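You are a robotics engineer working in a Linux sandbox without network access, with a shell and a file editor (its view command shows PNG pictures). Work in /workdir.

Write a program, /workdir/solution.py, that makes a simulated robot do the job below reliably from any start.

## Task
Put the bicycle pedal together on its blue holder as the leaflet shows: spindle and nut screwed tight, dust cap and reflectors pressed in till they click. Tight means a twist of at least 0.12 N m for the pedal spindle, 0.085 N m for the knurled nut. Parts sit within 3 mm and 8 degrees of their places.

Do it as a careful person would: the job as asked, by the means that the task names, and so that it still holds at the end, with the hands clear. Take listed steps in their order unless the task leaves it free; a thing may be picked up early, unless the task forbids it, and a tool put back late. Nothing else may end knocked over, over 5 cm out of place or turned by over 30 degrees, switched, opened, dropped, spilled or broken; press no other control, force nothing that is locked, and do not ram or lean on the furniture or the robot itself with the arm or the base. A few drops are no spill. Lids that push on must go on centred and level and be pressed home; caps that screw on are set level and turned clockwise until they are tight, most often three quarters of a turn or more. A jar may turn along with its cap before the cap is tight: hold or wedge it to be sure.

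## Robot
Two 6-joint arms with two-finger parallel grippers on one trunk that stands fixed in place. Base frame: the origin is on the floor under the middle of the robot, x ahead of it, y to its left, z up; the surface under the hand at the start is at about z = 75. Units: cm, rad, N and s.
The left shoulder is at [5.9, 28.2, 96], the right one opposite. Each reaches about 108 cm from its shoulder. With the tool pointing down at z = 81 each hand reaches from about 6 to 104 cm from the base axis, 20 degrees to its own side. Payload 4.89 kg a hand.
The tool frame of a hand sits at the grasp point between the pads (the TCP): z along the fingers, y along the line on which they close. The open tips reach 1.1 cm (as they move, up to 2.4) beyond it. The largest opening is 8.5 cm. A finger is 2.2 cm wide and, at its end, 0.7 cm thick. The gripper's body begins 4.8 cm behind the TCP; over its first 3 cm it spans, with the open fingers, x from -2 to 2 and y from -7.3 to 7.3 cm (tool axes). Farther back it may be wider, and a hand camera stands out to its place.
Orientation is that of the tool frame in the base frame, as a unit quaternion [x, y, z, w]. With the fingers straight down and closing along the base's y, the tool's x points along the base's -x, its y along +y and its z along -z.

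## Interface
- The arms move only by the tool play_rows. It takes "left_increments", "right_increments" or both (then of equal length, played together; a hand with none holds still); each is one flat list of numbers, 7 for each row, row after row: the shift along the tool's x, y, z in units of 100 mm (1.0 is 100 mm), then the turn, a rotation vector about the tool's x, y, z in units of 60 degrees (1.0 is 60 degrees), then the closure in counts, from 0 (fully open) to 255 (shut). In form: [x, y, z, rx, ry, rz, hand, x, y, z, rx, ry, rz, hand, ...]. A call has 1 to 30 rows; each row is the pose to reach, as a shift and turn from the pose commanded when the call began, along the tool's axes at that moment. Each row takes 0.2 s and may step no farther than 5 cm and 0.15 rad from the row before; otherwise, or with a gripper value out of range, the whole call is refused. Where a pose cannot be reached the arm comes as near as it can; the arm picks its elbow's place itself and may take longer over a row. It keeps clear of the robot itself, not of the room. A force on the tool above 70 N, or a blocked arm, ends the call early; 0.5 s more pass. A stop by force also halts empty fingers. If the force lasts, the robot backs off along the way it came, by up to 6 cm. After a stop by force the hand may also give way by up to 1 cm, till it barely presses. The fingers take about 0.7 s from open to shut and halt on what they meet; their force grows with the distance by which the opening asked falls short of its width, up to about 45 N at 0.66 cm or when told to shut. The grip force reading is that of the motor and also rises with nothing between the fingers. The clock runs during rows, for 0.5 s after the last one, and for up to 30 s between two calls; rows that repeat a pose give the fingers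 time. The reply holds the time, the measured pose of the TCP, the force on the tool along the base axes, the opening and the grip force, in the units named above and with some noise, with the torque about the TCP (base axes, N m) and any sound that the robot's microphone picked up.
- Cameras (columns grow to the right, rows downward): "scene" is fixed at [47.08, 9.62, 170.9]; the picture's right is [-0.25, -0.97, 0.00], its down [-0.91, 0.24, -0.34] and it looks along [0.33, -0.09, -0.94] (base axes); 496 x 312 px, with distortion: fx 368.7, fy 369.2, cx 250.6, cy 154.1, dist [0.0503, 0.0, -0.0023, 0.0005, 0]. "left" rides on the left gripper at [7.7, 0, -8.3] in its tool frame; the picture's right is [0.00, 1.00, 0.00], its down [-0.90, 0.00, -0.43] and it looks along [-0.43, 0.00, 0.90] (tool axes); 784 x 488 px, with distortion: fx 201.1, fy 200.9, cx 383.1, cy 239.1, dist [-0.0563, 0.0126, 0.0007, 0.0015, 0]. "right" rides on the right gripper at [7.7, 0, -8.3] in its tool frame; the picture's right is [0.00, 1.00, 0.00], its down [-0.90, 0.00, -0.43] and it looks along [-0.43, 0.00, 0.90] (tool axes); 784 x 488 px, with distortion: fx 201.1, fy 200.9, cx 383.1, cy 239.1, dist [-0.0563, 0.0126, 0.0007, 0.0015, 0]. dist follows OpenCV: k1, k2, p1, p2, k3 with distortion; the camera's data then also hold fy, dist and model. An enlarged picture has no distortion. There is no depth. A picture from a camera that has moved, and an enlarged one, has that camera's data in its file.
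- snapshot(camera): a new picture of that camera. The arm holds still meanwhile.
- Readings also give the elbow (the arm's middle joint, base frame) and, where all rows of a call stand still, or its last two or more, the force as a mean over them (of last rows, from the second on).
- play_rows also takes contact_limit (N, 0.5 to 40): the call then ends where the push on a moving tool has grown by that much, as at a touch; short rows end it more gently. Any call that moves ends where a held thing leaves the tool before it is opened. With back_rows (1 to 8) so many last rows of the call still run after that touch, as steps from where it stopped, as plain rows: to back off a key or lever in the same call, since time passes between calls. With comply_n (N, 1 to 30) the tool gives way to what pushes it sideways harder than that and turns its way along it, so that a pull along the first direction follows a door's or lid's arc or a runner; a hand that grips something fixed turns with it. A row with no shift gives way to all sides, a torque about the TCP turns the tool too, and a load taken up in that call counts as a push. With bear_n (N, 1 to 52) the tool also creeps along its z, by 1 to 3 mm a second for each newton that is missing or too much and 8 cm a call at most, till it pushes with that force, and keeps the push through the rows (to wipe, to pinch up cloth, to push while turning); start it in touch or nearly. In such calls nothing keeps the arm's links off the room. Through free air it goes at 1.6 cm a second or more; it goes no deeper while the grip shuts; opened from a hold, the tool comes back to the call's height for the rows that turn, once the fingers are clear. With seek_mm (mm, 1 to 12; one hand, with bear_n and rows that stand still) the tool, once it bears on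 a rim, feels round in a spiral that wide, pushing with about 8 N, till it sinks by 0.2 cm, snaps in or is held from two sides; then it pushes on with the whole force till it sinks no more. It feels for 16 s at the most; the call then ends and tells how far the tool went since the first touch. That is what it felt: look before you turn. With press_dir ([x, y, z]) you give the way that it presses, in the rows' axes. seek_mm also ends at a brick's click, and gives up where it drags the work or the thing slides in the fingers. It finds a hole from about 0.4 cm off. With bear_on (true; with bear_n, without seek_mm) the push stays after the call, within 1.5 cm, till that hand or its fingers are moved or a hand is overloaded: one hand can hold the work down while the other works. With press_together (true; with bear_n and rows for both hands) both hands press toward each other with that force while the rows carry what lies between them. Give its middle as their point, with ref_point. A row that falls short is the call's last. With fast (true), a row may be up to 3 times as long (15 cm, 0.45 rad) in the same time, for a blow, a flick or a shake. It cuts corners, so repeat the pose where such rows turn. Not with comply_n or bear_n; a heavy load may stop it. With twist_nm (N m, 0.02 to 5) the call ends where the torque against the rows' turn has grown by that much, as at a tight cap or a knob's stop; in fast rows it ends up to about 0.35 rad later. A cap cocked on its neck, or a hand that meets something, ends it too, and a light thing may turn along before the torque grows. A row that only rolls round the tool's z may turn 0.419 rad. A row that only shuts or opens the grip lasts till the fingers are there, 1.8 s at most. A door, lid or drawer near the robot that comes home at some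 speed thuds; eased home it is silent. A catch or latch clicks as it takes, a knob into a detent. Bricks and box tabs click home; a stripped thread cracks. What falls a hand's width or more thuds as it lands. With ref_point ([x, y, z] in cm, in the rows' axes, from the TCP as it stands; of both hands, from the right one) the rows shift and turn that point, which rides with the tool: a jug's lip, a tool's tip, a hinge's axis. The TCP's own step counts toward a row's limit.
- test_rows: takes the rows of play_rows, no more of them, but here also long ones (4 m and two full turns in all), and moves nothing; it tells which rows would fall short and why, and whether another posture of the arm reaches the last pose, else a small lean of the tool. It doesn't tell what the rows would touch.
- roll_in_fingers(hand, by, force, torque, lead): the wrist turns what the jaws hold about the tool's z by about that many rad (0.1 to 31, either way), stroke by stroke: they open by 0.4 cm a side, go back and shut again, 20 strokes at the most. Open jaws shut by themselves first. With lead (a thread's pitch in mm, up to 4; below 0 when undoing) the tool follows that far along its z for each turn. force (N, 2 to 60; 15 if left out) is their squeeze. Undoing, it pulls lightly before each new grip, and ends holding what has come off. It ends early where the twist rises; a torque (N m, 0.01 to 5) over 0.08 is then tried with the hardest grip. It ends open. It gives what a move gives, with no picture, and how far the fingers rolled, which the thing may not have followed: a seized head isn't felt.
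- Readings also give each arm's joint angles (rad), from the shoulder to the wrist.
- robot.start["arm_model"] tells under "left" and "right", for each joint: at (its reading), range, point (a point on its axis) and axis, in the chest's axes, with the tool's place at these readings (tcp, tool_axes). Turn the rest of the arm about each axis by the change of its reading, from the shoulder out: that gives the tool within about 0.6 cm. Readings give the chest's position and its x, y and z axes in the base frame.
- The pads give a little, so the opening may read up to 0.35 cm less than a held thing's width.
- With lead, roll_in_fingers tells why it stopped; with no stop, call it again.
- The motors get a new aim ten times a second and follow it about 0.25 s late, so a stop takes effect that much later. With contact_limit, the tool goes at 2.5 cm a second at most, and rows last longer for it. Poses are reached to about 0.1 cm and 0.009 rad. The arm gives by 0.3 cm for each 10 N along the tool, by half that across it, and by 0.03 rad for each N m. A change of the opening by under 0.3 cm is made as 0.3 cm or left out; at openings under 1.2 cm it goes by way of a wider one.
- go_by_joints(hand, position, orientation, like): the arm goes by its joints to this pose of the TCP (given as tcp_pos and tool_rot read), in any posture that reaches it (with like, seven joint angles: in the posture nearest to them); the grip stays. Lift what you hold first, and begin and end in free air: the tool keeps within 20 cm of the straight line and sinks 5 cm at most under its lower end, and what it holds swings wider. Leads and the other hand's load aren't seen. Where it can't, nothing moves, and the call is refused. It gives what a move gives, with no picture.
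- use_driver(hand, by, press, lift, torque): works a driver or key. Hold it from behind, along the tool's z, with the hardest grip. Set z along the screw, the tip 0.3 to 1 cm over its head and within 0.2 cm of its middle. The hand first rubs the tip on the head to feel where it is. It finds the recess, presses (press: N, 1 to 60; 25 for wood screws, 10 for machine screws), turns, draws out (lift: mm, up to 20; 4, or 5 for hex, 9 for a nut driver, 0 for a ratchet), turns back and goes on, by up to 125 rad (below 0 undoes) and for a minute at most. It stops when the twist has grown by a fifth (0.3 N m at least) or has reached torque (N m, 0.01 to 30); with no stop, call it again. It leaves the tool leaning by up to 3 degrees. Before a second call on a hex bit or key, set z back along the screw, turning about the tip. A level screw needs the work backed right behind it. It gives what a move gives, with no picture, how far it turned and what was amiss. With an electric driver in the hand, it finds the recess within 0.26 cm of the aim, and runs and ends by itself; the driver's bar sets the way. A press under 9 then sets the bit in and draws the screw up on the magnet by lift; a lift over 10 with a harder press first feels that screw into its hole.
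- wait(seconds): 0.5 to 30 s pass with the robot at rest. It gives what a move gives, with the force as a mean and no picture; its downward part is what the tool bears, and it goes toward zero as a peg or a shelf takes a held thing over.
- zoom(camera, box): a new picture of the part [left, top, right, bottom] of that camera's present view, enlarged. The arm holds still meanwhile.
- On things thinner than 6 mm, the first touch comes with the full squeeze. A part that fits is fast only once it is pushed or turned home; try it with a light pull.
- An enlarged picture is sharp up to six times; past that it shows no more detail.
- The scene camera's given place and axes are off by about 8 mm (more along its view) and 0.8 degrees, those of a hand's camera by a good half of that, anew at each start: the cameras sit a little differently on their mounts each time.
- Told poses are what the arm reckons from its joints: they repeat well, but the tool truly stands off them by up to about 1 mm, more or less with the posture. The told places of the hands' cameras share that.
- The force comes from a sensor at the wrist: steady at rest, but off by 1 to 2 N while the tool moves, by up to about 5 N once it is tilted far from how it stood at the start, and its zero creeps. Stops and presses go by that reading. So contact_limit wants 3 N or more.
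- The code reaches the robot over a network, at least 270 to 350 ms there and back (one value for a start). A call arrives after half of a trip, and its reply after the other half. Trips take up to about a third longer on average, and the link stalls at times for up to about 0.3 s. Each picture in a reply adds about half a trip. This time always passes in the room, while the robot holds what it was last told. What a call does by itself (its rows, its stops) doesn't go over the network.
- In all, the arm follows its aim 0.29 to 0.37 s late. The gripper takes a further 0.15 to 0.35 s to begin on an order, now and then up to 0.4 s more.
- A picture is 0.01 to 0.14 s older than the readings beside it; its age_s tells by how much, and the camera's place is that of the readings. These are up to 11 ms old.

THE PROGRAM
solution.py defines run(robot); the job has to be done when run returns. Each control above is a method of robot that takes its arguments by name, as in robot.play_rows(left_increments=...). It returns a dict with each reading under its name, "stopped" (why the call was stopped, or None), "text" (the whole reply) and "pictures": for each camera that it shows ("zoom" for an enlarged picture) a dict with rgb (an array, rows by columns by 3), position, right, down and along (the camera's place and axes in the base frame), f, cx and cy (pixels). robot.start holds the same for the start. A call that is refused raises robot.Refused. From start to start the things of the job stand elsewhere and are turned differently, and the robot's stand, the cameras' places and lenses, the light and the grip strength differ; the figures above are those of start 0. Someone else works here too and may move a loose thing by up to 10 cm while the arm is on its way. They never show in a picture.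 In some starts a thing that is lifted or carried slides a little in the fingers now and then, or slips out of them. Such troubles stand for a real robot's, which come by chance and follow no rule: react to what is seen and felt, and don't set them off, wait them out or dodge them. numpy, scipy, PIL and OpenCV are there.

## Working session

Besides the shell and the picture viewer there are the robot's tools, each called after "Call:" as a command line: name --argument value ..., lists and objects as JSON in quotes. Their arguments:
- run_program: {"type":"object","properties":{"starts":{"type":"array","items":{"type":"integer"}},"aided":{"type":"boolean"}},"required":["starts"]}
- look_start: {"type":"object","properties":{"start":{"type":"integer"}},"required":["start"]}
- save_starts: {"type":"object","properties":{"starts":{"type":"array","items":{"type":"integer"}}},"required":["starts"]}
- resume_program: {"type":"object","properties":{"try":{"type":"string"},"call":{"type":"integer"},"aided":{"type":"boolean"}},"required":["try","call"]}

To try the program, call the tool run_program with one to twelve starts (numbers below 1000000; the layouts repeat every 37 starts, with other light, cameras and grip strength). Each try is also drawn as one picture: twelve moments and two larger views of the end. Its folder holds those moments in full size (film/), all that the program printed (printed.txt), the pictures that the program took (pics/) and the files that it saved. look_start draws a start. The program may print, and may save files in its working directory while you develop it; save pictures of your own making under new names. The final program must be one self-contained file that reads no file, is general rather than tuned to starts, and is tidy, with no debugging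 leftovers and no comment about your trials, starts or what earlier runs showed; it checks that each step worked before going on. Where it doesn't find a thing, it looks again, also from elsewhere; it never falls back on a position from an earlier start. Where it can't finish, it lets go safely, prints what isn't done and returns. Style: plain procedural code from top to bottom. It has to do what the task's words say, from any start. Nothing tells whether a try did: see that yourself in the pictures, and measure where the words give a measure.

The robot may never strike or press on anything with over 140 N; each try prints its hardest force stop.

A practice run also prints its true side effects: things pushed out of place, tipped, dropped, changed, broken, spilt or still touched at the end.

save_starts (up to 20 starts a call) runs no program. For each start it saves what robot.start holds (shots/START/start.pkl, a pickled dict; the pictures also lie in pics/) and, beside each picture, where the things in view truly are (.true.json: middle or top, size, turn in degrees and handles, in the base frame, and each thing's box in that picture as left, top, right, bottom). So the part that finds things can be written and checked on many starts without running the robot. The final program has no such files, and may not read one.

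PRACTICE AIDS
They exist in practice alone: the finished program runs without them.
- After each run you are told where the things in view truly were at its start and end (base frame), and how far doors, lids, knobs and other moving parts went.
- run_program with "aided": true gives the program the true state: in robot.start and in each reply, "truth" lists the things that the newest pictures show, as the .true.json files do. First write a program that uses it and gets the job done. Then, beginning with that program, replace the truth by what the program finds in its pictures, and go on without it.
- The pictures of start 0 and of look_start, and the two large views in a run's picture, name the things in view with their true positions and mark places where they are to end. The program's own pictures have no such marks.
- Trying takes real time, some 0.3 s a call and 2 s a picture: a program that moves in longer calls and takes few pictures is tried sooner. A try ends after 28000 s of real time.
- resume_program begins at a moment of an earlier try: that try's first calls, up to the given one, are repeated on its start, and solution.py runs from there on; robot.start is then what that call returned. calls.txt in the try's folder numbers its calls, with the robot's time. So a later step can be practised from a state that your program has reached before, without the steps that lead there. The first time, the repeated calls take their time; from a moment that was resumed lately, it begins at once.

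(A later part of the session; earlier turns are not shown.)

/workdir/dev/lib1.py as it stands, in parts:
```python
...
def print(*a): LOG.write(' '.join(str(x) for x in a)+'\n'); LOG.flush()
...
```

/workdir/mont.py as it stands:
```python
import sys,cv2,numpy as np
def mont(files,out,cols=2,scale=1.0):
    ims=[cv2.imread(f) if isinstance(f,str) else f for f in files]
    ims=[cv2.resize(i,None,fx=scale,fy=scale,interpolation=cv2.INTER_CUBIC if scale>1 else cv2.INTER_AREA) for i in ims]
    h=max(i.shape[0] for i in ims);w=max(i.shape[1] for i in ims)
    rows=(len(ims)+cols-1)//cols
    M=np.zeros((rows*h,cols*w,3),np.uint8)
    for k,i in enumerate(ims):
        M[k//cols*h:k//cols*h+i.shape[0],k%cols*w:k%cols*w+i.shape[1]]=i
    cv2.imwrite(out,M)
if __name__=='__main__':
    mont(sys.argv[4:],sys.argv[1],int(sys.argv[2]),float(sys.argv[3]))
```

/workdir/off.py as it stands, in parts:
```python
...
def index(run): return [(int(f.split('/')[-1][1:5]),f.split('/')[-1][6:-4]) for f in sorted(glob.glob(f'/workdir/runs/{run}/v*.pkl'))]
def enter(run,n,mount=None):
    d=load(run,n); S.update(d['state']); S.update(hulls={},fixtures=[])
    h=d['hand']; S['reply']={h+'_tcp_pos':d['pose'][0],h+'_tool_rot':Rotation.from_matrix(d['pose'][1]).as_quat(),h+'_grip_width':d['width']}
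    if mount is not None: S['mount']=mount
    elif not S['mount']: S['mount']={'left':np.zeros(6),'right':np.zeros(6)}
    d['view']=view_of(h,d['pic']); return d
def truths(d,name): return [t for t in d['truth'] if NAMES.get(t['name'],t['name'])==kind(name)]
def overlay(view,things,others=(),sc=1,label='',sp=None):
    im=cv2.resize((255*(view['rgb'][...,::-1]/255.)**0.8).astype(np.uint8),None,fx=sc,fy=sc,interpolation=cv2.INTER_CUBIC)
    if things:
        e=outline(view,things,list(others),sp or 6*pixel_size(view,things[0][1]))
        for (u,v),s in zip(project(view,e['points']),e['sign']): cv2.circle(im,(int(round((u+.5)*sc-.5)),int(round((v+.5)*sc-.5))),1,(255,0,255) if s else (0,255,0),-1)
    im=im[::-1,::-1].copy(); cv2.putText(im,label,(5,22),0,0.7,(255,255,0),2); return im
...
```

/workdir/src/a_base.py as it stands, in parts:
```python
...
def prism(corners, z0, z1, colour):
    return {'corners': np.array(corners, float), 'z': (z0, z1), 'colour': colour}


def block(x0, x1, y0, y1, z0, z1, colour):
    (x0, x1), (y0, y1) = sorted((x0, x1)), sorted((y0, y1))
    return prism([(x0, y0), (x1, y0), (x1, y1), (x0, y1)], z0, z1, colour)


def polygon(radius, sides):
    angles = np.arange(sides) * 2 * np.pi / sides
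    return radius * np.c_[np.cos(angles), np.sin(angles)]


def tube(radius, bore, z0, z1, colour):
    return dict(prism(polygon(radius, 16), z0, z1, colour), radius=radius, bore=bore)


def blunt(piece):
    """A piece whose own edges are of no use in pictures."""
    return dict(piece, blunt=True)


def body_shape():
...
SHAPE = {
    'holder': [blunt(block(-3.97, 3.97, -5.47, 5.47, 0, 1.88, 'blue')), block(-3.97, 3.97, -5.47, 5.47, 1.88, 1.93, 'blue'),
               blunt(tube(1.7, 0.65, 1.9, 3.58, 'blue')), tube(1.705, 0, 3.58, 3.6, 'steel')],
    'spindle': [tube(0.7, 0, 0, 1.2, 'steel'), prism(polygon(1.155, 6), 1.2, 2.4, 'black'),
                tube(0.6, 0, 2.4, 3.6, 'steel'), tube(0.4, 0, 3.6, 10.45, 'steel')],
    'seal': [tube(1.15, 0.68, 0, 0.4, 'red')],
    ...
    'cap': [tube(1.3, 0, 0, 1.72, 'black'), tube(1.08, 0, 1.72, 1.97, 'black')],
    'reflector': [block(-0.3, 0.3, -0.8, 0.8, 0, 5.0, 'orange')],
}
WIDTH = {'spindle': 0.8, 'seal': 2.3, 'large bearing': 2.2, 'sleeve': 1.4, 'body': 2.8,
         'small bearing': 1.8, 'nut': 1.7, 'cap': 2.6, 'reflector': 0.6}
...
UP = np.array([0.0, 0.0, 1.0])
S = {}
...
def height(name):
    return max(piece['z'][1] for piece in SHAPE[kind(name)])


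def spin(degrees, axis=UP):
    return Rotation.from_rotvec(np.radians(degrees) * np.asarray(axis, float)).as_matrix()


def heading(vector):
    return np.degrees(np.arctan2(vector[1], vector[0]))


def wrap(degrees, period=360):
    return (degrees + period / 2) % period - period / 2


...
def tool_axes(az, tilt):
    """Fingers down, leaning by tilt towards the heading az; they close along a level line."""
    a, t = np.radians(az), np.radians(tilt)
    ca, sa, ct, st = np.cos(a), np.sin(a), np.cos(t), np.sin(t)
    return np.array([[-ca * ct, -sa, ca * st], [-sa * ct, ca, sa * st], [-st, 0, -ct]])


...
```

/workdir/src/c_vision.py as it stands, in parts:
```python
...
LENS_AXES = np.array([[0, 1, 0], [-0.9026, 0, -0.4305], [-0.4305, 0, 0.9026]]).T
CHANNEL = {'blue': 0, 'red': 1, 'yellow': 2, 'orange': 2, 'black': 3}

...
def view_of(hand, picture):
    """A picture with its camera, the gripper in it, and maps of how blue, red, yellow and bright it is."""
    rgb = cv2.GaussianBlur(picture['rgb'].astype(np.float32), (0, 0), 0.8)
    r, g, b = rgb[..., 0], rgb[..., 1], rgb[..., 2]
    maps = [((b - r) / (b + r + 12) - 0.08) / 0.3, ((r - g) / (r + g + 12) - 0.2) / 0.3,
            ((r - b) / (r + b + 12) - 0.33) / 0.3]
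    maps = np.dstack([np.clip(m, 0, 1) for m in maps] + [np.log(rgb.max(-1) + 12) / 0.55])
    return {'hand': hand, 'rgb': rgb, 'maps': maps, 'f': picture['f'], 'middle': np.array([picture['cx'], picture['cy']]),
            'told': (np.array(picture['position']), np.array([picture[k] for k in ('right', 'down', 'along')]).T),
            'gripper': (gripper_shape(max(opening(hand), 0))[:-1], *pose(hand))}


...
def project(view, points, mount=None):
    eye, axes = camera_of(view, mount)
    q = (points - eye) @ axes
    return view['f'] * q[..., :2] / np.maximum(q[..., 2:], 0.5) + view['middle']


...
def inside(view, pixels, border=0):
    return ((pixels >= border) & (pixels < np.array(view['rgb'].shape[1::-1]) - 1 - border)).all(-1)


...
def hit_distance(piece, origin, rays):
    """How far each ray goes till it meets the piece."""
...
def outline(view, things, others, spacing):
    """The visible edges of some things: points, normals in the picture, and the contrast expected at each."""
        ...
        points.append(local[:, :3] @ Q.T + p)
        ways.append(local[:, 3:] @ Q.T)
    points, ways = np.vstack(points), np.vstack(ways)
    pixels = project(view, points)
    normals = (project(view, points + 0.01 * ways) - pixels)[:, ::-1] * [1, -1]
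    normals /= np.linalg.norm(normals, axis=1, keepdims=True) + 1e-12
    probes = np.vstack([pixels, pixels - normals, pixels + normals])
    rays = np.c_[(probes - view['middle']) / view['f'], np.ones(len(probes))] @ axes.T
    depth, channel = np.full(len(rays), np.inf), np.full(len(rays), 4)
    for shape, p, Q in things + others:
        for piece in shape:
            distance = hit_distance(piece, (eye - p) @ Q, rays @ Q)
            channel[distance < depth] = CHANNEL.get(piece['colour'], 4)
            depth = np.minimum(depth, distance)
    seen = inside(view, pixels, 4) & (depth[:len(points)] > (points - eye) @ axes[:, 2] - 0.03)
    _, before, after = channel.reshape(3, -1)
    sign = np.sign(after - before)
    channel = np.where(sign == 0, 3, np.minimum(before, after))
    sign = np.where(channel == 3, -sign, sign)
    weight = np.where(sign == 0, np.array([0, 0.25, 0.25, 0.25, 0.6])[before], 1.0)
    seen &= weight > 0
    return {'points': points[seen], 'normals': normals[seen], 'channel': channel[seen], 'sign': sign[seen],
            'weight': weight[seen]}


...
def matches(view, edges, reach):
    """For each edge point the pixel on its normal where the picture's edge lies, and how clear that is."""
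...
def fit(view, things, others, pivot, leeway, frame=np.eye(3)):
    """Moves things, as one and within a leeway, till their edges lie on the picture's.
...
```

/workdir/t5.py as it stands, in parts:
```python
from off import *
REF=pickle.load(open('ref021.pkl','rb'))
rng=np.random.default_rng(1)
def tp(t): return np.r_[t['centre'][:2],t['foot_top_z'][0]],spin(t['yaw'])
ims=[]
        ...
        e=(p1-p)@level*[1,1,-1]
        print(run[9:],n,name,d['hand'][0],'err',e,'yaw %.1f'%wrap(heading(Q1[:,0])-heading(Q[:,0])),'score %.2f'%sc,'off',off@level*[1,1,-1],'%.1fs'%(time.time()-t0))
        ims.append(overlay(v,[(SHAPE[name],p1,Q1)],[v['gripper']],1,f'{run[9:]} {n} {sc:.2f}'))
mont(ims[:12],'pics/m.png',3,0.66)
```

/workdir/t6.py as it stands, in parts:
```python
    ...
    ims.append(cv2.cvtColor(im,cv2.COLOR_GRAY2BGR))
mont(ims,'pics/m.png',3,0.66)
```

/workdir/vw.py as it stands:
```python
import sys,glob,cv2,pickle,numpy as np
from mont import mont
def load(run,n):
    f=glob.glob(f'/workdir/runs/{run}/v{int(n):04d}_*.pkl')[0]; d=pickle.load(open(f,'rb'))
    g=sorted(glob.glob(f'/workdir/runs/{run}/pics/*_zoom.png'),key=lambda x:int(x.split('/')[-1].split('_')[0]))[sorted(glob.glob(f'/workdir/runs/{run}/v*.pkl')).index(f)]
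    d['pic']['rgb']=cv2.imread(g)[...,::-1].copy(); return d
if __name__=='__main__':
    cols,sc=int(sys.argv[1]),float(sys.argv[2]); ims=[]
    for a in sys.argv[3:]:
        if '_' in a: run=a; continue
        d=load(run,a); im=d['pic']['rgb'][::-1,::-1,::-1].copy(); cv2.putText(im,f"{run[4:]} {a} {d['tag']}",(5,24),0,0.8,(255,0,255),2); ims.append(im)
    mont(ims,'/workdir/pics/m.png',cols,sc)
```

View /workdir/pics/m1.png

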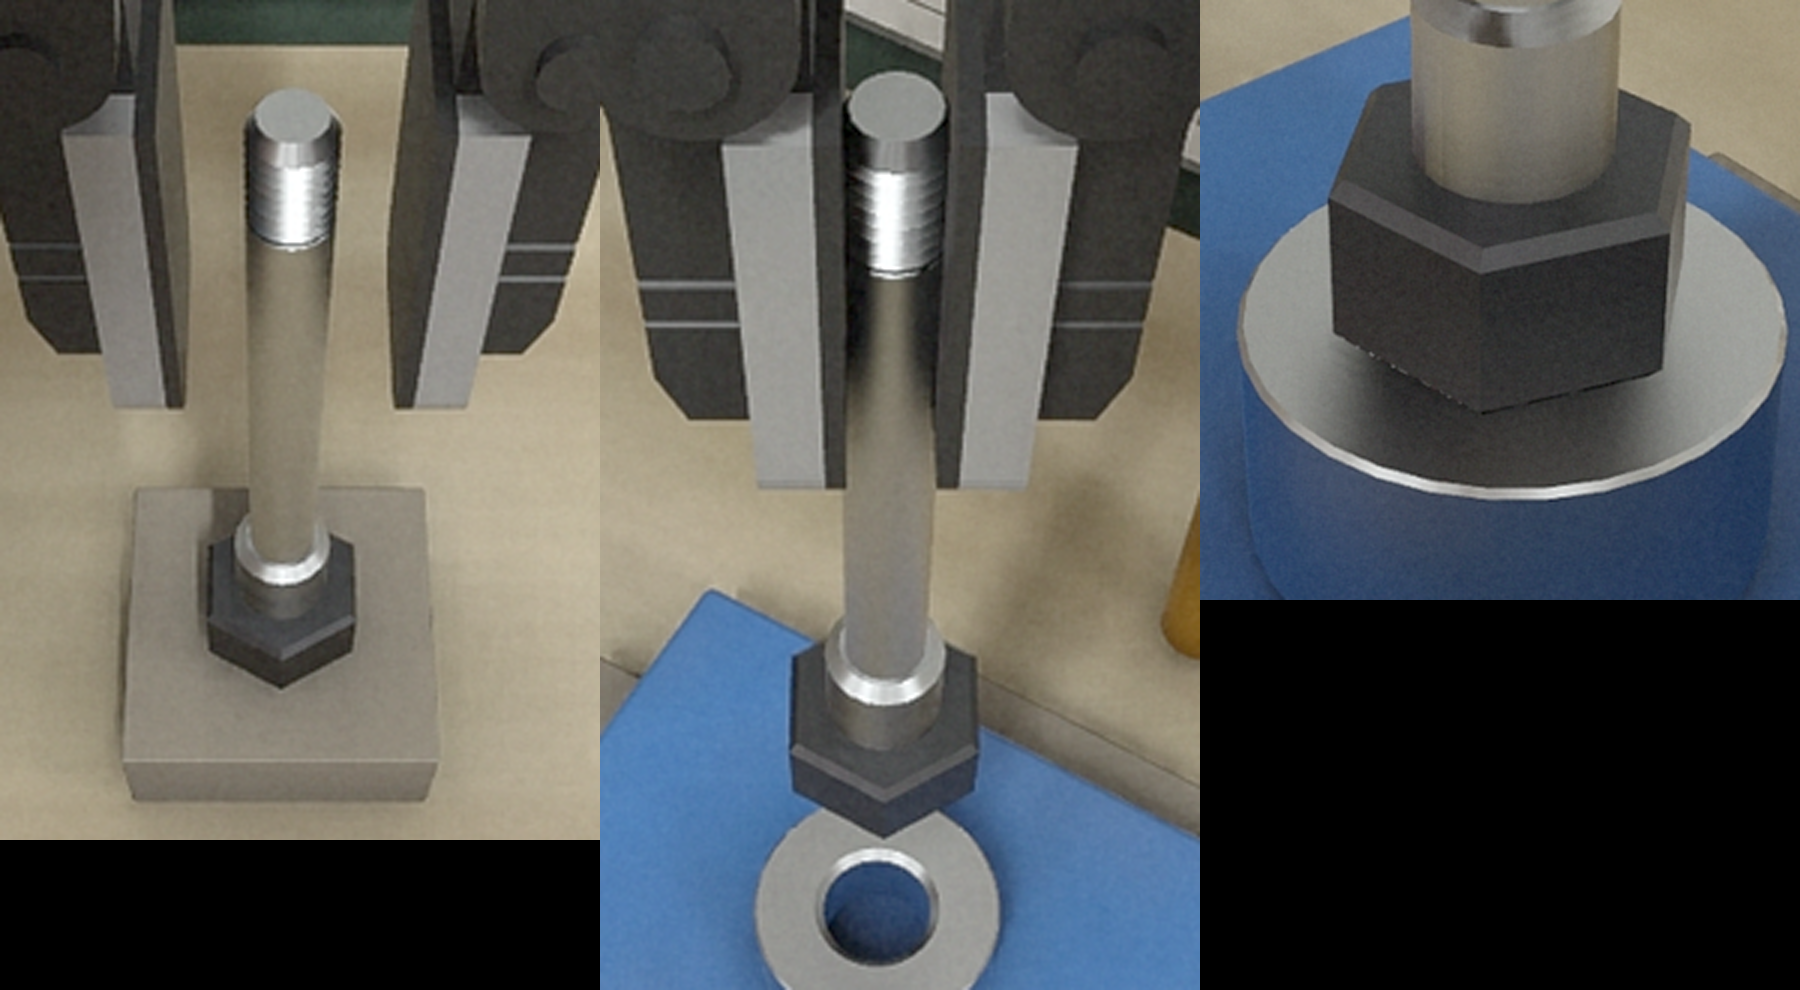

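View /workdir/pics/m2.png

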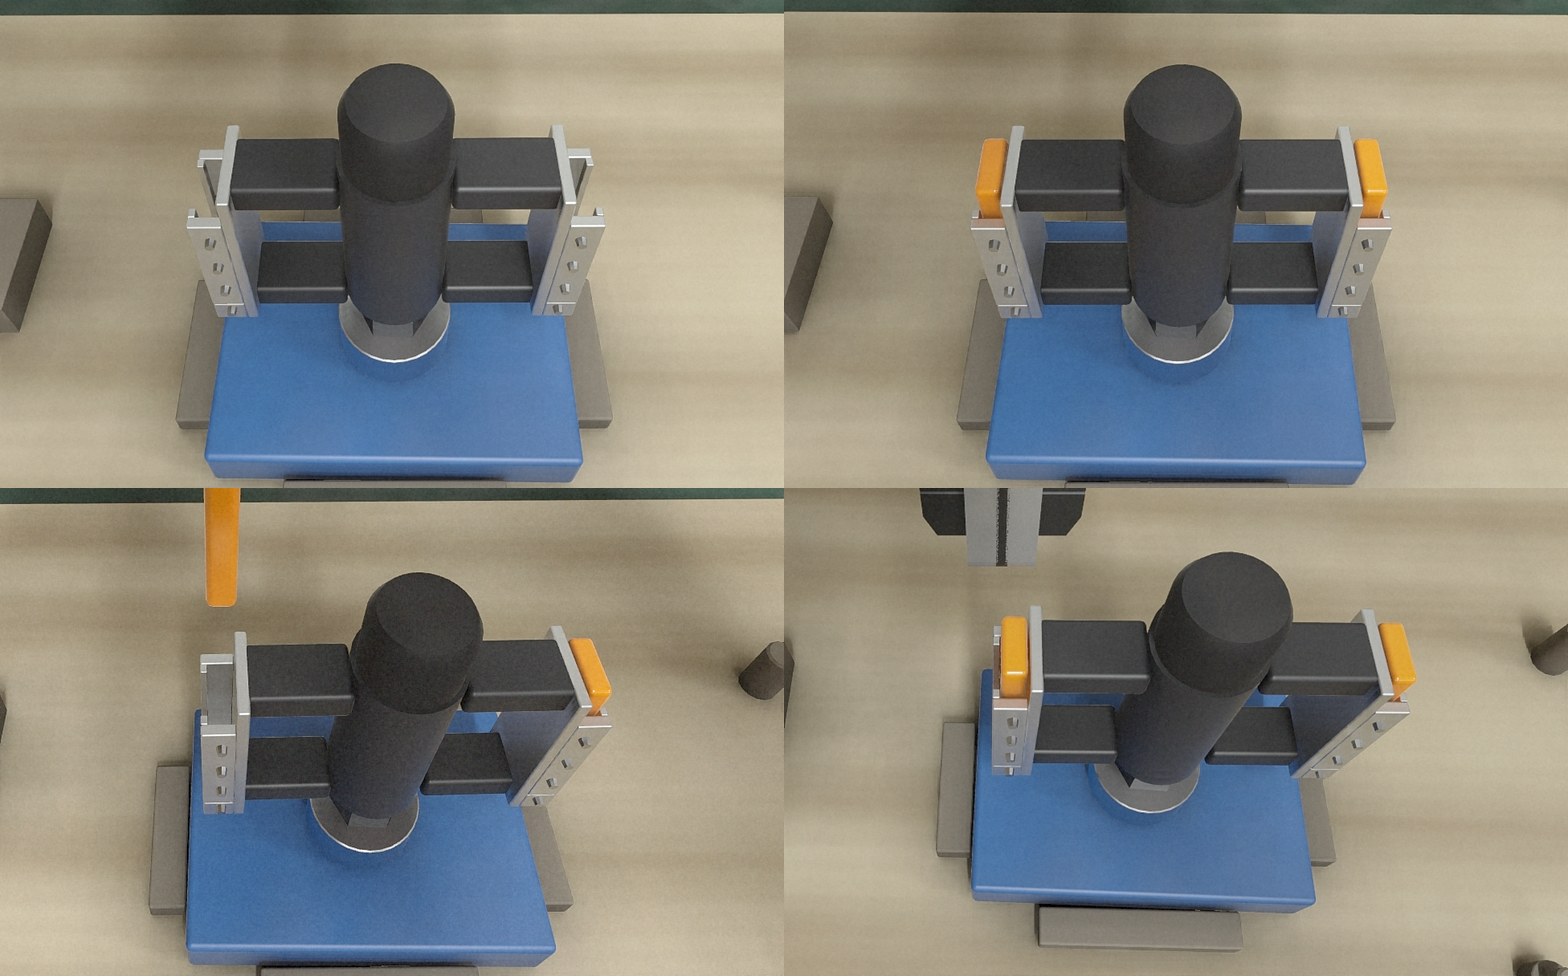

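```bash
cd /workdir; python3 - <<'E'
s=open('src/a_base.py').read()
a=s.index("    'spindle': [tube(0.7"); b=s.index("WIDTH = {")
s=s[:a]+"""    'spindle': [blunt(tube(0.7, 0, 0, 1.2, 'steel')), prism(polygon(1.155, 6), 1.2, 2.35, 'black'),
                tube(0.6, 0, 2.36, 3.45, 'steel'), tube(0.4, 0, 3.46, 9.1, 'steel'),
                tube(0.39, 0, 9.11, 10.2, 'grey'), tube(0.3, 0, 10.21, 10.45, 'grey')],
    'seal': [tube(1.14, 0.68, 0, 0.4, 'red')],
    'large bearing': [blunt(tube(1.1, 0.62, 0, 0.78, 'steel')), tube(0.986, 0.76, 0.79, 0.8, 'blue')],
    'sleeve': [tube(0.7, 0.45, 0, 5.0, 'yellow')],
    'body': body_shape(),
    'small bearing': [blunt(tube(0.9, 0.42, 0, 0.78, 'steel')), tube(0.793, 0.56, 0.79, 0.8, 'yellow')],
    'nut': [blunt(tube(0.82, 0.42, 0, 0.85, 'steel')), tube(0.8, 0.44, 0.86, 0.88, 'grey')],
    'cap': [tube(1.3, 0, 0, 1.72, 'black'), tube(1.08, 0, 1.73, 1.97, 'black')],
    'reflector': [block(-0.3, 0.3, -0.8, 0.8, 0, 1.4, 'orange'), block(-0.3, 0.3, -0.8, 0.8, 1.4, 5.0, 'orange')],
}
# The pegs and blocks that hold some parts clear of the board, in those parts' frames.
STAND = {
    'spindle': [block(-2, 2, -2, 2, -0.6, 1.19, 'steel')],
    'seal': [tube(0.85, 0, -1.0, -0.01, 'steel'), tube(0.58, 0, 0, 0.5, 'steel')],
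    'large bearing': [tube(0.85, 0, -0.8, -0.01, 'steel'), tube(0.52, 0, 0, 0.7, 'steel')],
    'small bearing': [tube(0.62, 0, -0.8, -0.01, 'steel'), tube(0.33, 0, 0, 0.7, 'steel')],
    'nut': [tube(0.62, 0, -0.6, -0.01, 'steel'), tube(0.33, 0, 0, 0.6, 'steel')],
    'reflector': [block(-1.1, 1.1, -2.5, 2.5, -0.4, 1.39, 'steel')],
}
"""+s[b:]
open('src/a_base.py','w').write(s)
s=open('src/c_vision.py').read()
s=s.replace("CHANNEL = {'blue': 0, 'red': 1, 'yellow': 2, 'orange': 2, 'black': 3}","CHANNEL = {'blue': 0, 'red': 1, 'yellow': 2, 'orange': 2, 'black': 3, 'grey': 4, 'steel': 5, 'robot': 6}")
s=s.replace("how blue, red, yellow and bright it is","how blue, red, yellow, dark and cool it is")
s=s.replace("""    maps = [((b - r) / (b + r + 12) - 0.08) / 0.3, ((r - g) / (r + g + 12) - 0.2) / 0.3,
            ((r - b) / (r + b + 12) - 0.33) / 0.3]
    maps = np.dstack([np.clip(m, 0, 1) for m in maps] + [np.log(rgb.max(-1) + 12) / 0.55])
""","""    cool = (b - r) / (b + r + 12)
    hues = [(cool - 0.08) / 0.3, ((r - g) / (r + g + 12) - 0.2) / 0.3, (-cool - 0.33) / 0.3]
    maps = np.dstack([np.clip(m, 0, 1) for m in hues] + [-np.log(rgb.max(-1) + 12) / 0.55, np.minimum(cool, 0.15) / 0.12])
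""")
a=s.index("    depth, channel = np.full(len(rays), np.inf)"); b=s.index("    return {'points': points[seen]")
s=s[:a]+"""    depth, channel = np.full(len(rays), np.inf), np.full(len(rays), CHANNEL['steel'])
    for shape, p, Q in things + others:
        for piece in shape:
            distance = hit_distance(piece, (eye - p) @ Q, rays @ Q)
            channel[distance < depth] = CHANNEL[piece['colour']]
            depth = np.minimum(depth, distance)
    seen = inside(view, pixels, 4) & (depth[:len(points)] > (points - eye) @ axes[:, 2] - 0.03)
    _, before, after = channel.reshape(3, -1)
    sign = np.sign(after - before)
    channel = np.where(sign == 0, CHANNEL['black'], np.minimum(before, after))
    weight = np.where(sign == 0, np.array([0, 0.15, 0.15, 0.15, 0.3, 0.5, 0])[before], 1.0)
    seen &= (weight > 0) & ((channel < CHANNEL['black']) | (np.maximum(before, after) < CHANNEL['robot']))
"""+s[b:]
open('src/c_vision.py','w').write(s)
E
cat > dims.py <<'E'
from off import *
import pickle
REF=pickle.load(open(os.environ.get('REF','ref021.pkl'),'rb')) if (os:=__import__('os')) else 0
def tp(t): return np.r_[t['centre'][:2],t['foot_top_z'][0]],spin(t['yaw'])
def cases(name):
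    for run in REF:
        for n,tag in index(run):
            if tag!='see_'+name.replace(' ','_'): continue
            d=enter(run,n,REF[run][0]); tcp,R=d['pose']
            ts=sorted(truths(d,name),key=lambda t:np.linalg.norm(np.array(t['centre'][:2])-tcp[:2]))
            if ts and np.linalg.norm(np.array(ts[0]['centre'][:2])-tcp[:2])<3: yield run,n,d,*tp(ts[0])
def stand(name,p,Q): return [(STAND[name],p,Q)] if name in STAND and p[2]>76.4 else []
def refine(name,show=True):
    shape=SHAPE[name]; rows=[]; ims=[]
    consts=[]
    for pc in shape:
        if 'blunt' in pc: continue
        consts+=[('z',z) for z in pc['z']]
        if 'radius' in pc: consts+=[('r',pc['radius'])]+([('r',pc['bore'])] if pc['bore'] else [])
        elif len(pc['corners'])==4: consts+=[('x',abs(x)) for x in pc['corners'][:,0]]+[('y',abs(y)) for y in pc['corners'][:,1]]
        else: consts+=[('h',1)]
    consts=sorted(set((k,round(float(v),3)) for k,v in consts)); C=list(cases(name)); A=[];B=[];W=[];P=[]
    for i,(run,n,d,p,Q) in enumerate(C):
        S['mount']=REF[run][0]; v=d['view']; yaw={'body':2,'reflector':3,'spindle':4}.get(name,0)
        oth=[v['gripper']]+stand(name,p,Q)
        ((p1,Q1),),sc=fit(v,[(shape,p,Q)],oth,p+UP*height(name)*0.7,(0.3,0.3,0.2,0,0,yaw))
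        oth=[v['gripper']]+stand(name,p1,Q1)
        e=outline(v,[(shape,p1,Q1)],oth,0.04); tg,cl=matches(v,e,3); L=(e['points']-p1)@Q1; px=project(v,e['points'])
        def sl(dw): return ((project(v,e['points']+0.01*dw)-px)*e['normals']).sum(1)/0.01
        J=np.zeros((len(L),len(consts)+4*len(C))); r=np.hypot(L[:,0],L[:,1])
        for j,(k,c) in enumerate(consts):
            if k=='z': dw=np.outer(abs(L[:,2]-c)<1e-3,UP)
            if k=='r': dw=(abs(r-c)<1e-3)[:,None]*L*[1,1,0]/c
            if k=='x': dw=np.outer((abs(abs(L[:,0])-c)<1e-3)*np.sign(L[:,0]),[1,0,0])
            if k=='y': dw=np.outer((abs(abs(L[:,1])-c)<1e-3)*np.sign(L[:,1]),[0,1,0])
            if k=='h': dw=((r>0.95)&(r<1.2))[:,None]*L*[1,1,0]
            J[:,j]=sl(dw@Q1.T)
        o=len(consts)+4*i
        for j in range(3): J[:,o+j]=sl(np.eye(3)[j])
        J[:,o+3]=sl(np.cross(UP,e['points']-p1))*(yaw>0)
        A.append(J);B.append(((tg-px)*e['normals']).sum(1));W.append(cl/10); P.append(p1-p)
        level=tool_axes(heading(d['pose'][1][:,1])-90,0)
        print('  ',run[9:],n,d['hand'][0],'err',(p1-p)@level*[1,1,-1],'yaw %.1f'%wrap(heading(Q1[:,0])-heading(Q[:,0])),'score %.2f'%sc)
        ims.append(overlay(v,[(shape,p1,Q1)],oth,1,f'{run[9:]} {n} {sc:.2f}'))
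    A=np.vstack(A);B=np.concatenate(B);W=np.concatenate(W); N=A.shape[1]; x=np.zeros(N)
    pw=np.r_[[1/(0.03 if k=='z' else 0.1)**2 for k,c in consts],np.tile([1/.12**2,1/.12**2,1/.06**2,1],len(C))]; pm=np.r_[np.zeros(len(consts)),np.c_[-np.array(P),np.zeros(len(C))].ravel()]
    for it in range(8):
        w=W/(1+((B-A@x)/1.0)**2); x=np.linalg.solve(A.T*w@A+np.diag(pw),A.T*w@B+pw*pm)
    print(name,'resid %.2f -> %.2f'%(np.sqrt(np.average(B**2,weights=W)),np.sqrt(np.average((B-A@x)**2,weights=W))),' '.join(f'{k}{c}->{c+x[j]:.3f}' for j,(k,c) in enumerate(consts)))
    print('   z after',(np.array(P)+x[len(consts):].reshape(-1,4)[:,:3])[:,2]); return ims
if __name__=='__main__':
    ims=[]
    for name in sys.argv[1:]: ims+=refine(name)[:int(os.environ.get('K',2))]
    mont(ims[:12],'pics/m.png',3,0.66)
E
python3 dims.py seal 'large bearing' 'small bearing' nut; K=2 python3 dims.py spindle sleeve body cap reflector
```

```text
   0 165 l err [-0.18  0.05 -0.12] yaw 0.0 score 0.80
   0 168 l err [-0.29  0.06 -0.13] yaw 0.0 score 0.84
   6 195 r err [-0.33  0.13 -0.23] yaw 0.0 score 0.82
   6 198 r err [-0.43  0.15 -0.21] yaw 0.0 score 0.83
   19 159 l err [-0.01 -0.04 -0.12] yaw 0.0 score 0.86
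   19 162 l err [-0.08 -0.03 -0.12] yaw 0.0 score 0.88
   1 156 l err [-0.22  0.07 -0.22] yaw 0.0 score 0.83
   1 159 l err [-0.24  0.07 -0.17] yaw 0.0 score 0.84
seal resid 0.88 -> 0.75 r0.68->0.663 r1.14->1.129 z0.0->0.010 z0.4->0.376
   z after [ 0.05  0.01 -0.04 -0.06  0.03  0.   -0.03 -0.02]
   0 193 l err [0.01 0.08 0.04] yaw 0.0 score 0.92
   0 196 l err [-0.01  0.06  0.  ] yaw 0.0 score 0.93
   6 224 l err [-0.08 -0.01  0.04] yaw 0.0 score 0.91
   6 227 l err [-0.1   0.01  0.02] yaw 0.0 score 0.92
   19 175 l err [ 0.12 -0.03  0.02] yaw 0.0 score 0.93
   19 178 l err [ 0.15 -0.03  0.03] yaw 0.0 score 0.92
   1 178 l err [0.08 0.11 0.09] yaw 0.0 score 0.88
   1 181 l err [0.05 0.11 0.04] yaw 0.0 score 0.92
large bearing resid 0.47 -> 0.34 r0.76->0.760 r0.986->0.991 z0.79->0.797 z0.8->0.798
   z after [ 0.01 -0.02  0.   -0.   -0.01  0.    0.03  0.01]
   0 260 l err [-0.1   0.09 -0.13] yaw 0.0 score 0.91
   0 263 l err [-0.13  0.1  -0.12] yaw 0.0 score 0.90
   6 292 r err [-0.21  0.12 -0.34] yaw 0.0 score 0.81
   6 295 r err [-0.28  0.11 -0.35] yaw 0.0 score 0.81
   19 243 l err [ 0.08 -0.04 -0.04] yaw 0.0 score 0.92
   19 246 l err [ 0.08 -0.03 -0.  ] yaw 0.0 score 0.92
   1 244 l err [-0.16  0.08 -0.29] yaw 0.0 score 0.79
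   1 247 l err [-0.11  0.06 -0.16] yaw 0.0 score 0.87
small bearing resid 1.07 -> 0.41 r0.56->0.571 r0.793->0.778 z0.79->0.792 z0.8->0.793
   z after [ 0.01  0.02 -0.06 -0.1   0.04  0.07 -0.03  0.01]
   0 293 r err [0.1  0.05 0.08] yaw 0.0 score 0.66
   0 296 r err [-0.06  0.09 -0.11] yaw 0.0 score 0.69
   6 324 r err [0.24 0.09 0.3 ] yaw 0.0 score 0.51
   6 327 r err [ 0.01  0.12 -0.03] yaw 0.0 score 0.63
   19 276 r err [0.08 0.01 0.11] yaw 0.0 score 0.65
   19 279 r err [-0.26  0.   -0.19] yaw 0.0 score 0.68
   1 278 l err [0.26 0.04 0.28] yaw 0.0 score 0.47
   1 281 l err [0.13 0.07 0.06] yaw 0.0 score 0.57
nut resid 1.60 -> 1.61 r0.44->0.426 r0.8->0.810 z0.86->0.856 z0.88->0.872
   z after [ 0.   -0.05  0.05 -0.04  0.01 -0.04  0.05 -0.03]
   0 44 l err [0.01 0.1  0.09] yaw 0.4 score 0.46
   0 47 l err [0.03 0.1  0.08] yaw -0.5 score 0.50
   6 44 l err [-0.09 -0.06  0.14] yaw -0.9 score 0.41
   6 47 l err [ 0.03 -0.03  0.33] yaw -0.6 score 0.36
   19 35 l err [ 0.12 -0.04  0.06] yaw -2.3 score 0.48
   19 38 l err [ 0.25 -0.04  0.34] yaw 2.3 score 0.43
   1 35 l err [-0.12  0.11 -0.1 ] yaw 1.8 score 0.45
   1 38 l err [-0.04  0.1  -0.01] yaw 2.1 score 0.50
spindle resid 1.59 -> 1.52 h1.0->0.971 r0.3->0.305 r0.39->0.381 r0.4->0.392 r0.6->0.605 z1.2->1.170 z2.35->2.376 z2.36->2.351 z3.45->3.375 z3.46->3.438 z9.1->9.202 z9.11->9.199 z10.2->10.220 z10.21->10.206 z10.45->10.435
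   z after [0.03 0.04 0.06 0.11 0.01 0.06 0.01 0.01]
   0 225 l err [-0.23  0.08 -0.3 ] yaw 0.0 score 0.67
   0 228 l err [-0.27  0.05 -0.24] yaw 0.0 score 0.63
   6 257 r err [-0.23  0.16 -0.44] yaw -0.0 score 0.28
   6 260 r err [-0.28  0.12 -0.45] yaw -0.0 score 0.46
   19 207 l err [-0.2  -0.06 -0.42] yaw 0.0 score 0.60
   19 210 l err [-0.12 -0.05 -0.23] yaw 0.0 score 0.65
   1 210 l err [-0.19  0.04 -0.39] yaw -0.0 score 0.33
   1 213 l err [-0.27  0.1  -0.41] yaw -0.0 score 0.45
sleeve resid 1.13 -> 1.04 r0.45->0.436 r0.7->0.668 z0.0->0.031 z5.0->4.941
   z after [ 0.03  0.04 -0.06 -0.09  0.01  0.05 -0.04 -0.05]
   0 242 r err [-0.04  0.02  0.06] yaw -1.5 score 0.51
   0 245 r err [-0.02  0.11  0.02] yaw 0.3 score 0.53
   6 274 l err [-0.2  -0.03 -0.21] yaw 0.2 score 0.47
   6 277 l err [-0.11 -0.04 -0.01] yaw 0.8 score 0.43
   19 225 r err [-0.13 -0.05 -0.08] yaw -0.8 score 0.56
   19 228 r err [-0.14 -0.05 -0.05] yaw -0.7 score 0.57
   1 227 r err [-0.17 -0.02 -0.17] yaw 0.2 score 0.44
   1 230 r err [0.03 0.01 0.03] yaw -1.9 score 0.44
body resid 1.67 -> 1.56 r0.97->0.993 r1.4->1.386 x1.15->1.182 x3.8->3.802 x4.1->4.098 x4.92->4.929 y0.8->0.776 y0.88->0.876 y1.2->1.152 z0.0->0.006 z0.3->0.299 z0.4->0.383 z0.8->0.803 z1.2->1.197 z4.8->4.811 z4.9->4.905 z5.7->5.733 z5.78->5.777 z6.1->6.098
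   z after [ 0.08  0.04 -0.06  0.03 -0.01  0.02 -0.04  0.05]
   0 451 r err [-0.09  0.13 -0.26] yaw 0.0 score 0.81
   0 454 r err [ 0.01  0.12 -0.07] yaw 0.0 score 0.81
cap resid 1.30 -> 1.02 r1.08->1.091 r1.3->1.277 z0.0->0.003 z1.72->1.706 z1.73->1.734 z1.97->1.971
   z after [-0.04  0.01]
   0 483 r err [ 0.02  0.06 -0.11] yaw 2.3 score 0.62
   0 486 r err [-0.36  0.08 -0.51] yaw -0.3 score 0.75
   0 507 r err [-0.46  0.07 -0.59] yaw -0.7 score 0.75
   0 510 r err [-0.44  0.1  -0.36] yaw -0.3 score 0.75
reflector resid 1.23 -> 1.30 x0.3->0.281 y0.8->0.813 z0.0->0.000 z1.4->1.398 z5.0->4.986
   z after [ 0.01 -0.01 -0.05 -0.02]
```

View /workdir/pics/m.png

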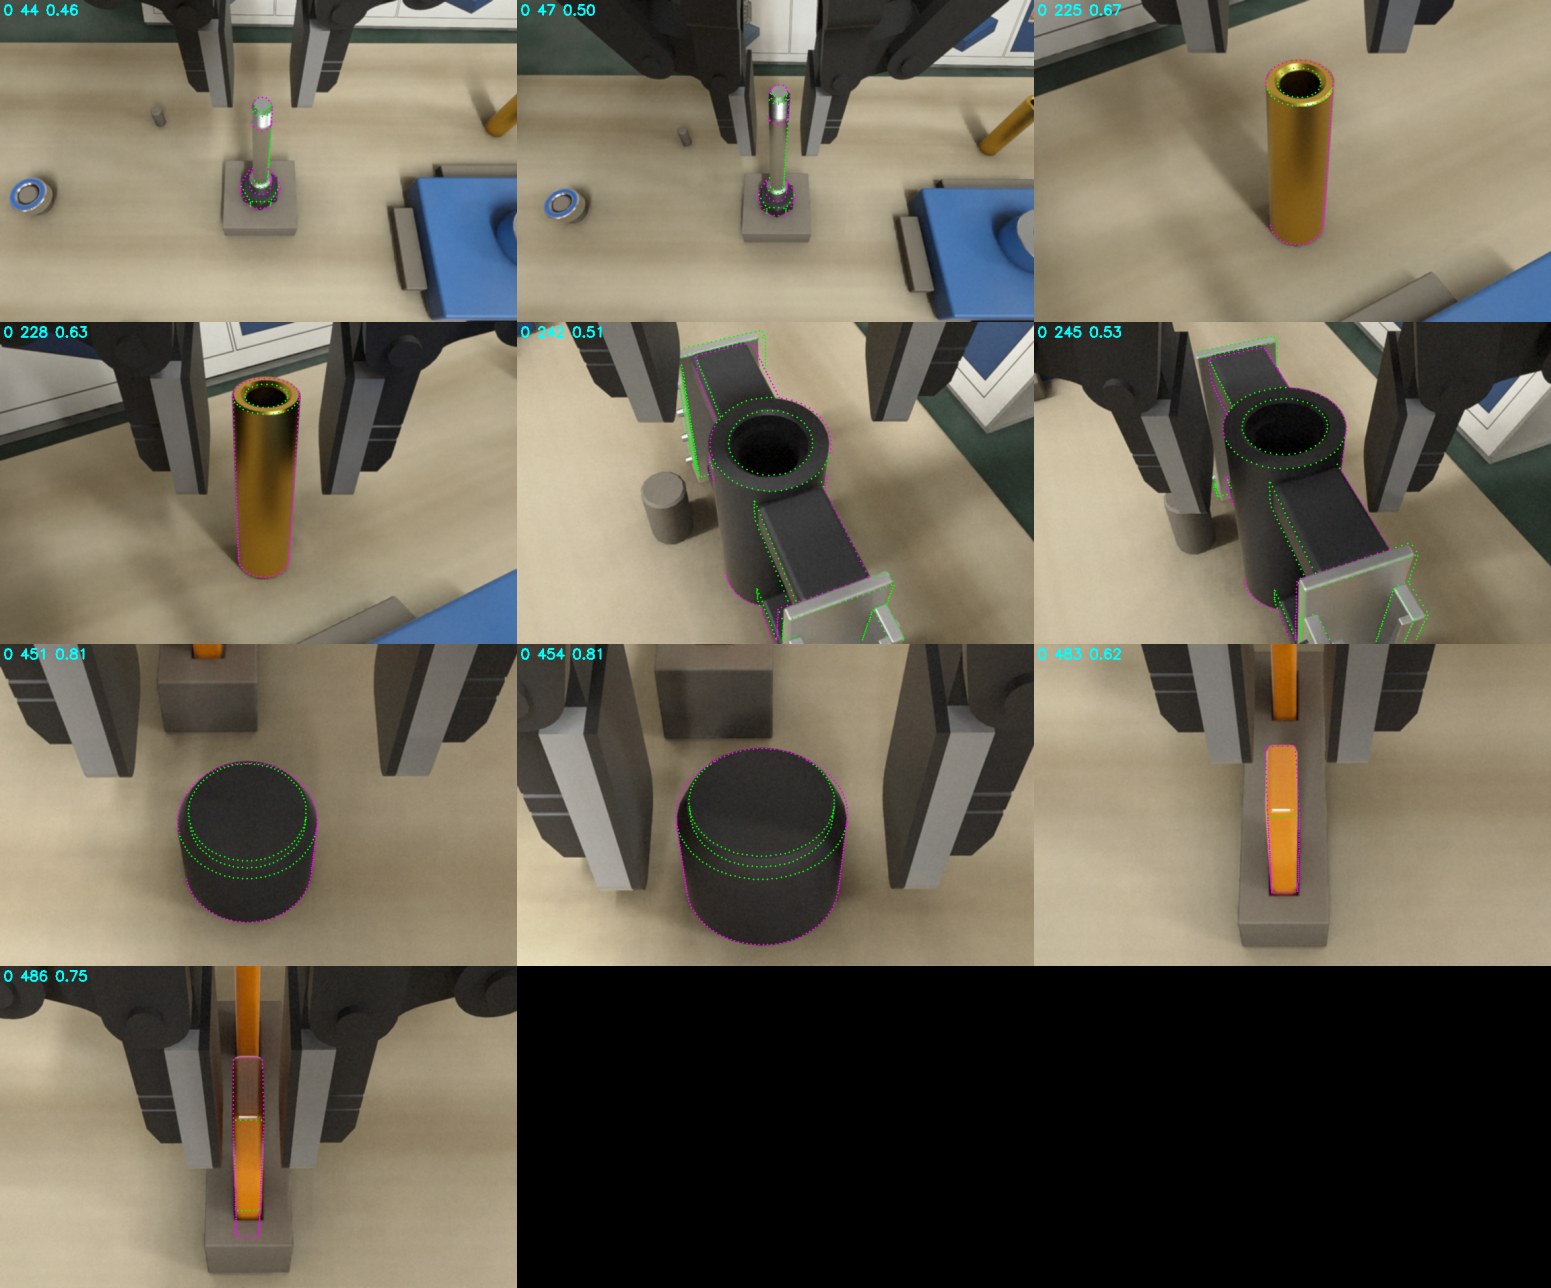

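```bash
cd /workdir; cat > t7.py <<'E'
from dims import *
def samp(v,pts):
    px=np.rint(project(v,np.array(pts))).astype(int); px=px[inside(v,px)]
    c=np.median(v['rgb'][px[:,1],px[:,0]],0); return f"{c.round()} cool {(c[2]-c[0])/(c[2]+c[0]+12):.2f} rg {(c[0]-c[1])/(c[0]+c[1]+12):.2f}"
for name,loc in (('sleeve',[[0,0,z] for z in np.arange(.5,3,.2)]),('small bearing',np.c_[polygon(.68,20),np.full(20,.8)]),('seal',np.c_[polygon(.9,20),np.full(20,.4)]),('large bearing',np.c_[polygon(.87,20),np.full(20,.8)]),('reflector',[[0,0,z] for z in np.arange(1.5,4,.2)]),('nut',np.c_[polygon(.64,20),np.full(20,.9)])):
    for run,n,d,p,Q in cases(name):
        v=d['view']; ((p1,Q1),),sc=fit(v,[(SHAPE[name],p,Q)],[v['gripper']],p,(0.3,0.3,0,0,0,0))
        print(name,run[9:],n,d['hand'][0],samp(v,np.array(loc)+p1),'| wood',samp(v,np.c_[polygon(2.2,20),np.zeros(20)]+[p[0],p[1],76.2]))
E
python3 t7.py
```

```text
sleeve 0 225 l [90. 58. 12.] cool -0.69 rg 0.20 | wood [142. 129. 100.] cool -0.17 rg 0.04
sleeve 0 228 l [80. 52.  9.] cool -0.70 rg 0.20 | wood [125. 112.  84.] cool -0.19 rg 0.05
sleeve 6 257 r [151. 111.  33.] cool -0.60 rg 0.15 | wood [183. 174. 150.] cool -0.09 rg 0.02
sleeve 6 260 r [139. 100.  25.] cool -0.65 rg 0.16 | wood [153. 146. 129.] cool -0.08 rg 0.02
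sleeve 19 207 l [129.  87.  20.] cool -0.68 rg 0.19 | wood [145. 129. 100.] cool -0.18 rg 0.06
sleeve 19 210 l [125.  84.  16.] cool -0.71 rg 0.19 | wood [123. 109.  84.] cool -0.18 rg 0.06
sleeve 1 210 l [142. 109.  32.] cool -0.60 rg 0.12 | wood [180. 179. 153.] cool -0.08 rg 0.00
sleeve 1 213 l [133. 101.  25.] cool -0.64 rg 0.13 | wood [131. 117. 100.] cool -0.13 rg 0.05
small bearing 0 260 l [192. 145.  18.] cool -0.79 rg 0.13 | wood [134. 123.  98.] cool -0.15 rg 0.04
small bearing 0 263 l [143. 102.  15.] cool -0.76 rg 0.16 | wood [124. 114.  90.] cool -0.15 rg 0.04
small bearing 6 292 r [216. 163.  25.] cool -0.76 rg 0.14 | wood [148. 140. 117.] cool -0.11 rg 0.03
small bearing 6 295 r [128.  92.  18.] cool -0.70 rg 0.15 | wood [113. 105.  86.] cool -0.13 rg 0.04
small bearing 19 243 l [201. 154.  17.] cool -0.80 rg 0.13 | wood [132. 118.  94.] cool -0.16 rg 0.05
small bearing 19 246 l [170. 120.  15.] cool -0.79 rg 0.17 | wood [113. 102.  83.] cool -0.15 rg 0.05
small bearing 1 244 l [231. 213.  43.] cool -0.66 rg 0.04 | wood [175. 175. 151.] cool -0.07 rg 0.00
small bearing 1 247 l [205. 173.  30.] cool -0.71 rg 0.08 | wood [137. 140. 116.] cool -0.08 rg -0.01
seal 0 165 l [138.  29.  22.] cool -0.68 rg 0.61 | wood [128. 104.  79.] cool -0.22 rg 0.10
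seal 0 168 l [58. 12.  9.] cool -0.62 rg 0.55 | wood [65. 52. 36.] cool -0.26 rg 0.11
seal 6 195 r [126.  27.  23.] cool -0.64 rg 0.60 | wood [115. 104.  85.] cool -0.14 rg 0.05
seal 6 198 r [92. 24. 22.] cool -0.56 rg 0.53 | wood [103.  95.  79.] cool -0.12 rg 0.03
seal 19 159 l [132.  27.  20.] cool -0.68 rg 0.62 | wood [114.  88.  66.] cool -0.25 rg 0.13
seal 19 162 l [77. 16. 12.] cool -0.64 rg 0.58 | wood [64. 53. 41.] cool -0.20 rg 0.09
seal 1 156 l [137.  35.  30.] cool -0.60 rg 0.55 | wood [141. 138. 118.] cool -0.09 rg 0.01
seal 1 159 l [86. 20. 18.] cool -0.59 rg 0.56 | wood [71. 66. 55.] cool -0.11 rg 0.03
large bearing 0 193 l [ 34.  74. 146.] cool 0.58 rg -0.33 | wood [127. 122.  96.] cool -0.13 rg 0.02
large bearing 0 196 l [20. 38. 79.] cool 0.54 rg -0.26 | wood [71. 62. 51.] cool -0.15 rg 0.06
large bearing 6 224 l [ 37.  83. 171.] cool 0.61 rg -0.35 | wood [136. 132. 112.] cool -0.09 rg 0.02
large bearing 6 227 l [ 28.  56. 117.] cool 0.57 rg -0.29 | wood [93. 85. 78.] cool -0.08 rg 0.04
large bearing 19 175 l [ 30.  64. 128.] cool 0.58 rg -0.33 | wood [120. 107.  86.] cool -0.16 rg 0.06
large bearing 19 178 l [23. 41. 84.] cool 0.51 rg -0.23 | wood [75. 63. 49.] cool -0.19 rg 0.08
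large bearing 1 178 l [ 41.  94. 194.] cool 0.62 rg -0.36 | wood [146. 143. 129.] cool -0.06 rg 0.01
large bearing 1 181 l [ 28.  56. 115.] cool 0.56 rg -0.30 | wood [91. 90. 83.] cool -0.05 rg 0.01
reflector 0 483 r [211. 121.  23.] cool -0.76 rg 0.26 | wood [143. 125. 101.] cool -0.16 rg 0.06
reflector 0 486 r [162.  89.  20.] cool -0.73 rg 0.28 | wood [138. 116.  99.] cool -0.16 rg 0.08
reflector 0 507 r [187.  94.   4.] cool -0.90 rg 0.32 | wood [122. 109.  83.] cool -0.18 rg 0.05
reflector 0 510 r [156.  73.   4.] cool -0.88 rg 0.34 | wood [106.  94.  71.] cool -0.19 rg 0.06
nut 0 293 r [136. 136. 132.] cool -0.01 rg -0.00 | wood [118. 107.  83.] cool -0.17 rg 0.05
nut 0 296 r [152. 154. 148.] cool -0.01 rg -0.00 | wood [105.  94.  79.] cool -0.13 rg 0.05
nut 6 324 r [157. 164. 169.] cool 0.03 rg -0.02 | wood [134. 123. 102.] cool -0.13 rg 0.04
nut 6 327 r [171. 179. 183.] cool 0.03 rg -0.02 | wood [107.  99.  81.] cool -0.13 rg 0.04
nut 19 276 r [128. 125. 120.] cool -0.03 rg 0.01 | wood [99. 85. 65.] cool -0.19 rg 0.07
nut 19 279 r [150. 148. 142.] cool -0.03 rg 0.01 | wood [83. 72. 59.] cool -0.15 rg 0.07
nut 1 278 l [161. 175. 179.] cool 0.05 rg -0.04 | wood [169. 168. 144.] cool -0.08 rg 0.00
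nut 1 281 l [159. 172. 173.] cool 0.04 rg -0.04 | wood [128. 132. 120.] cool -0.03 rg -0.01
```

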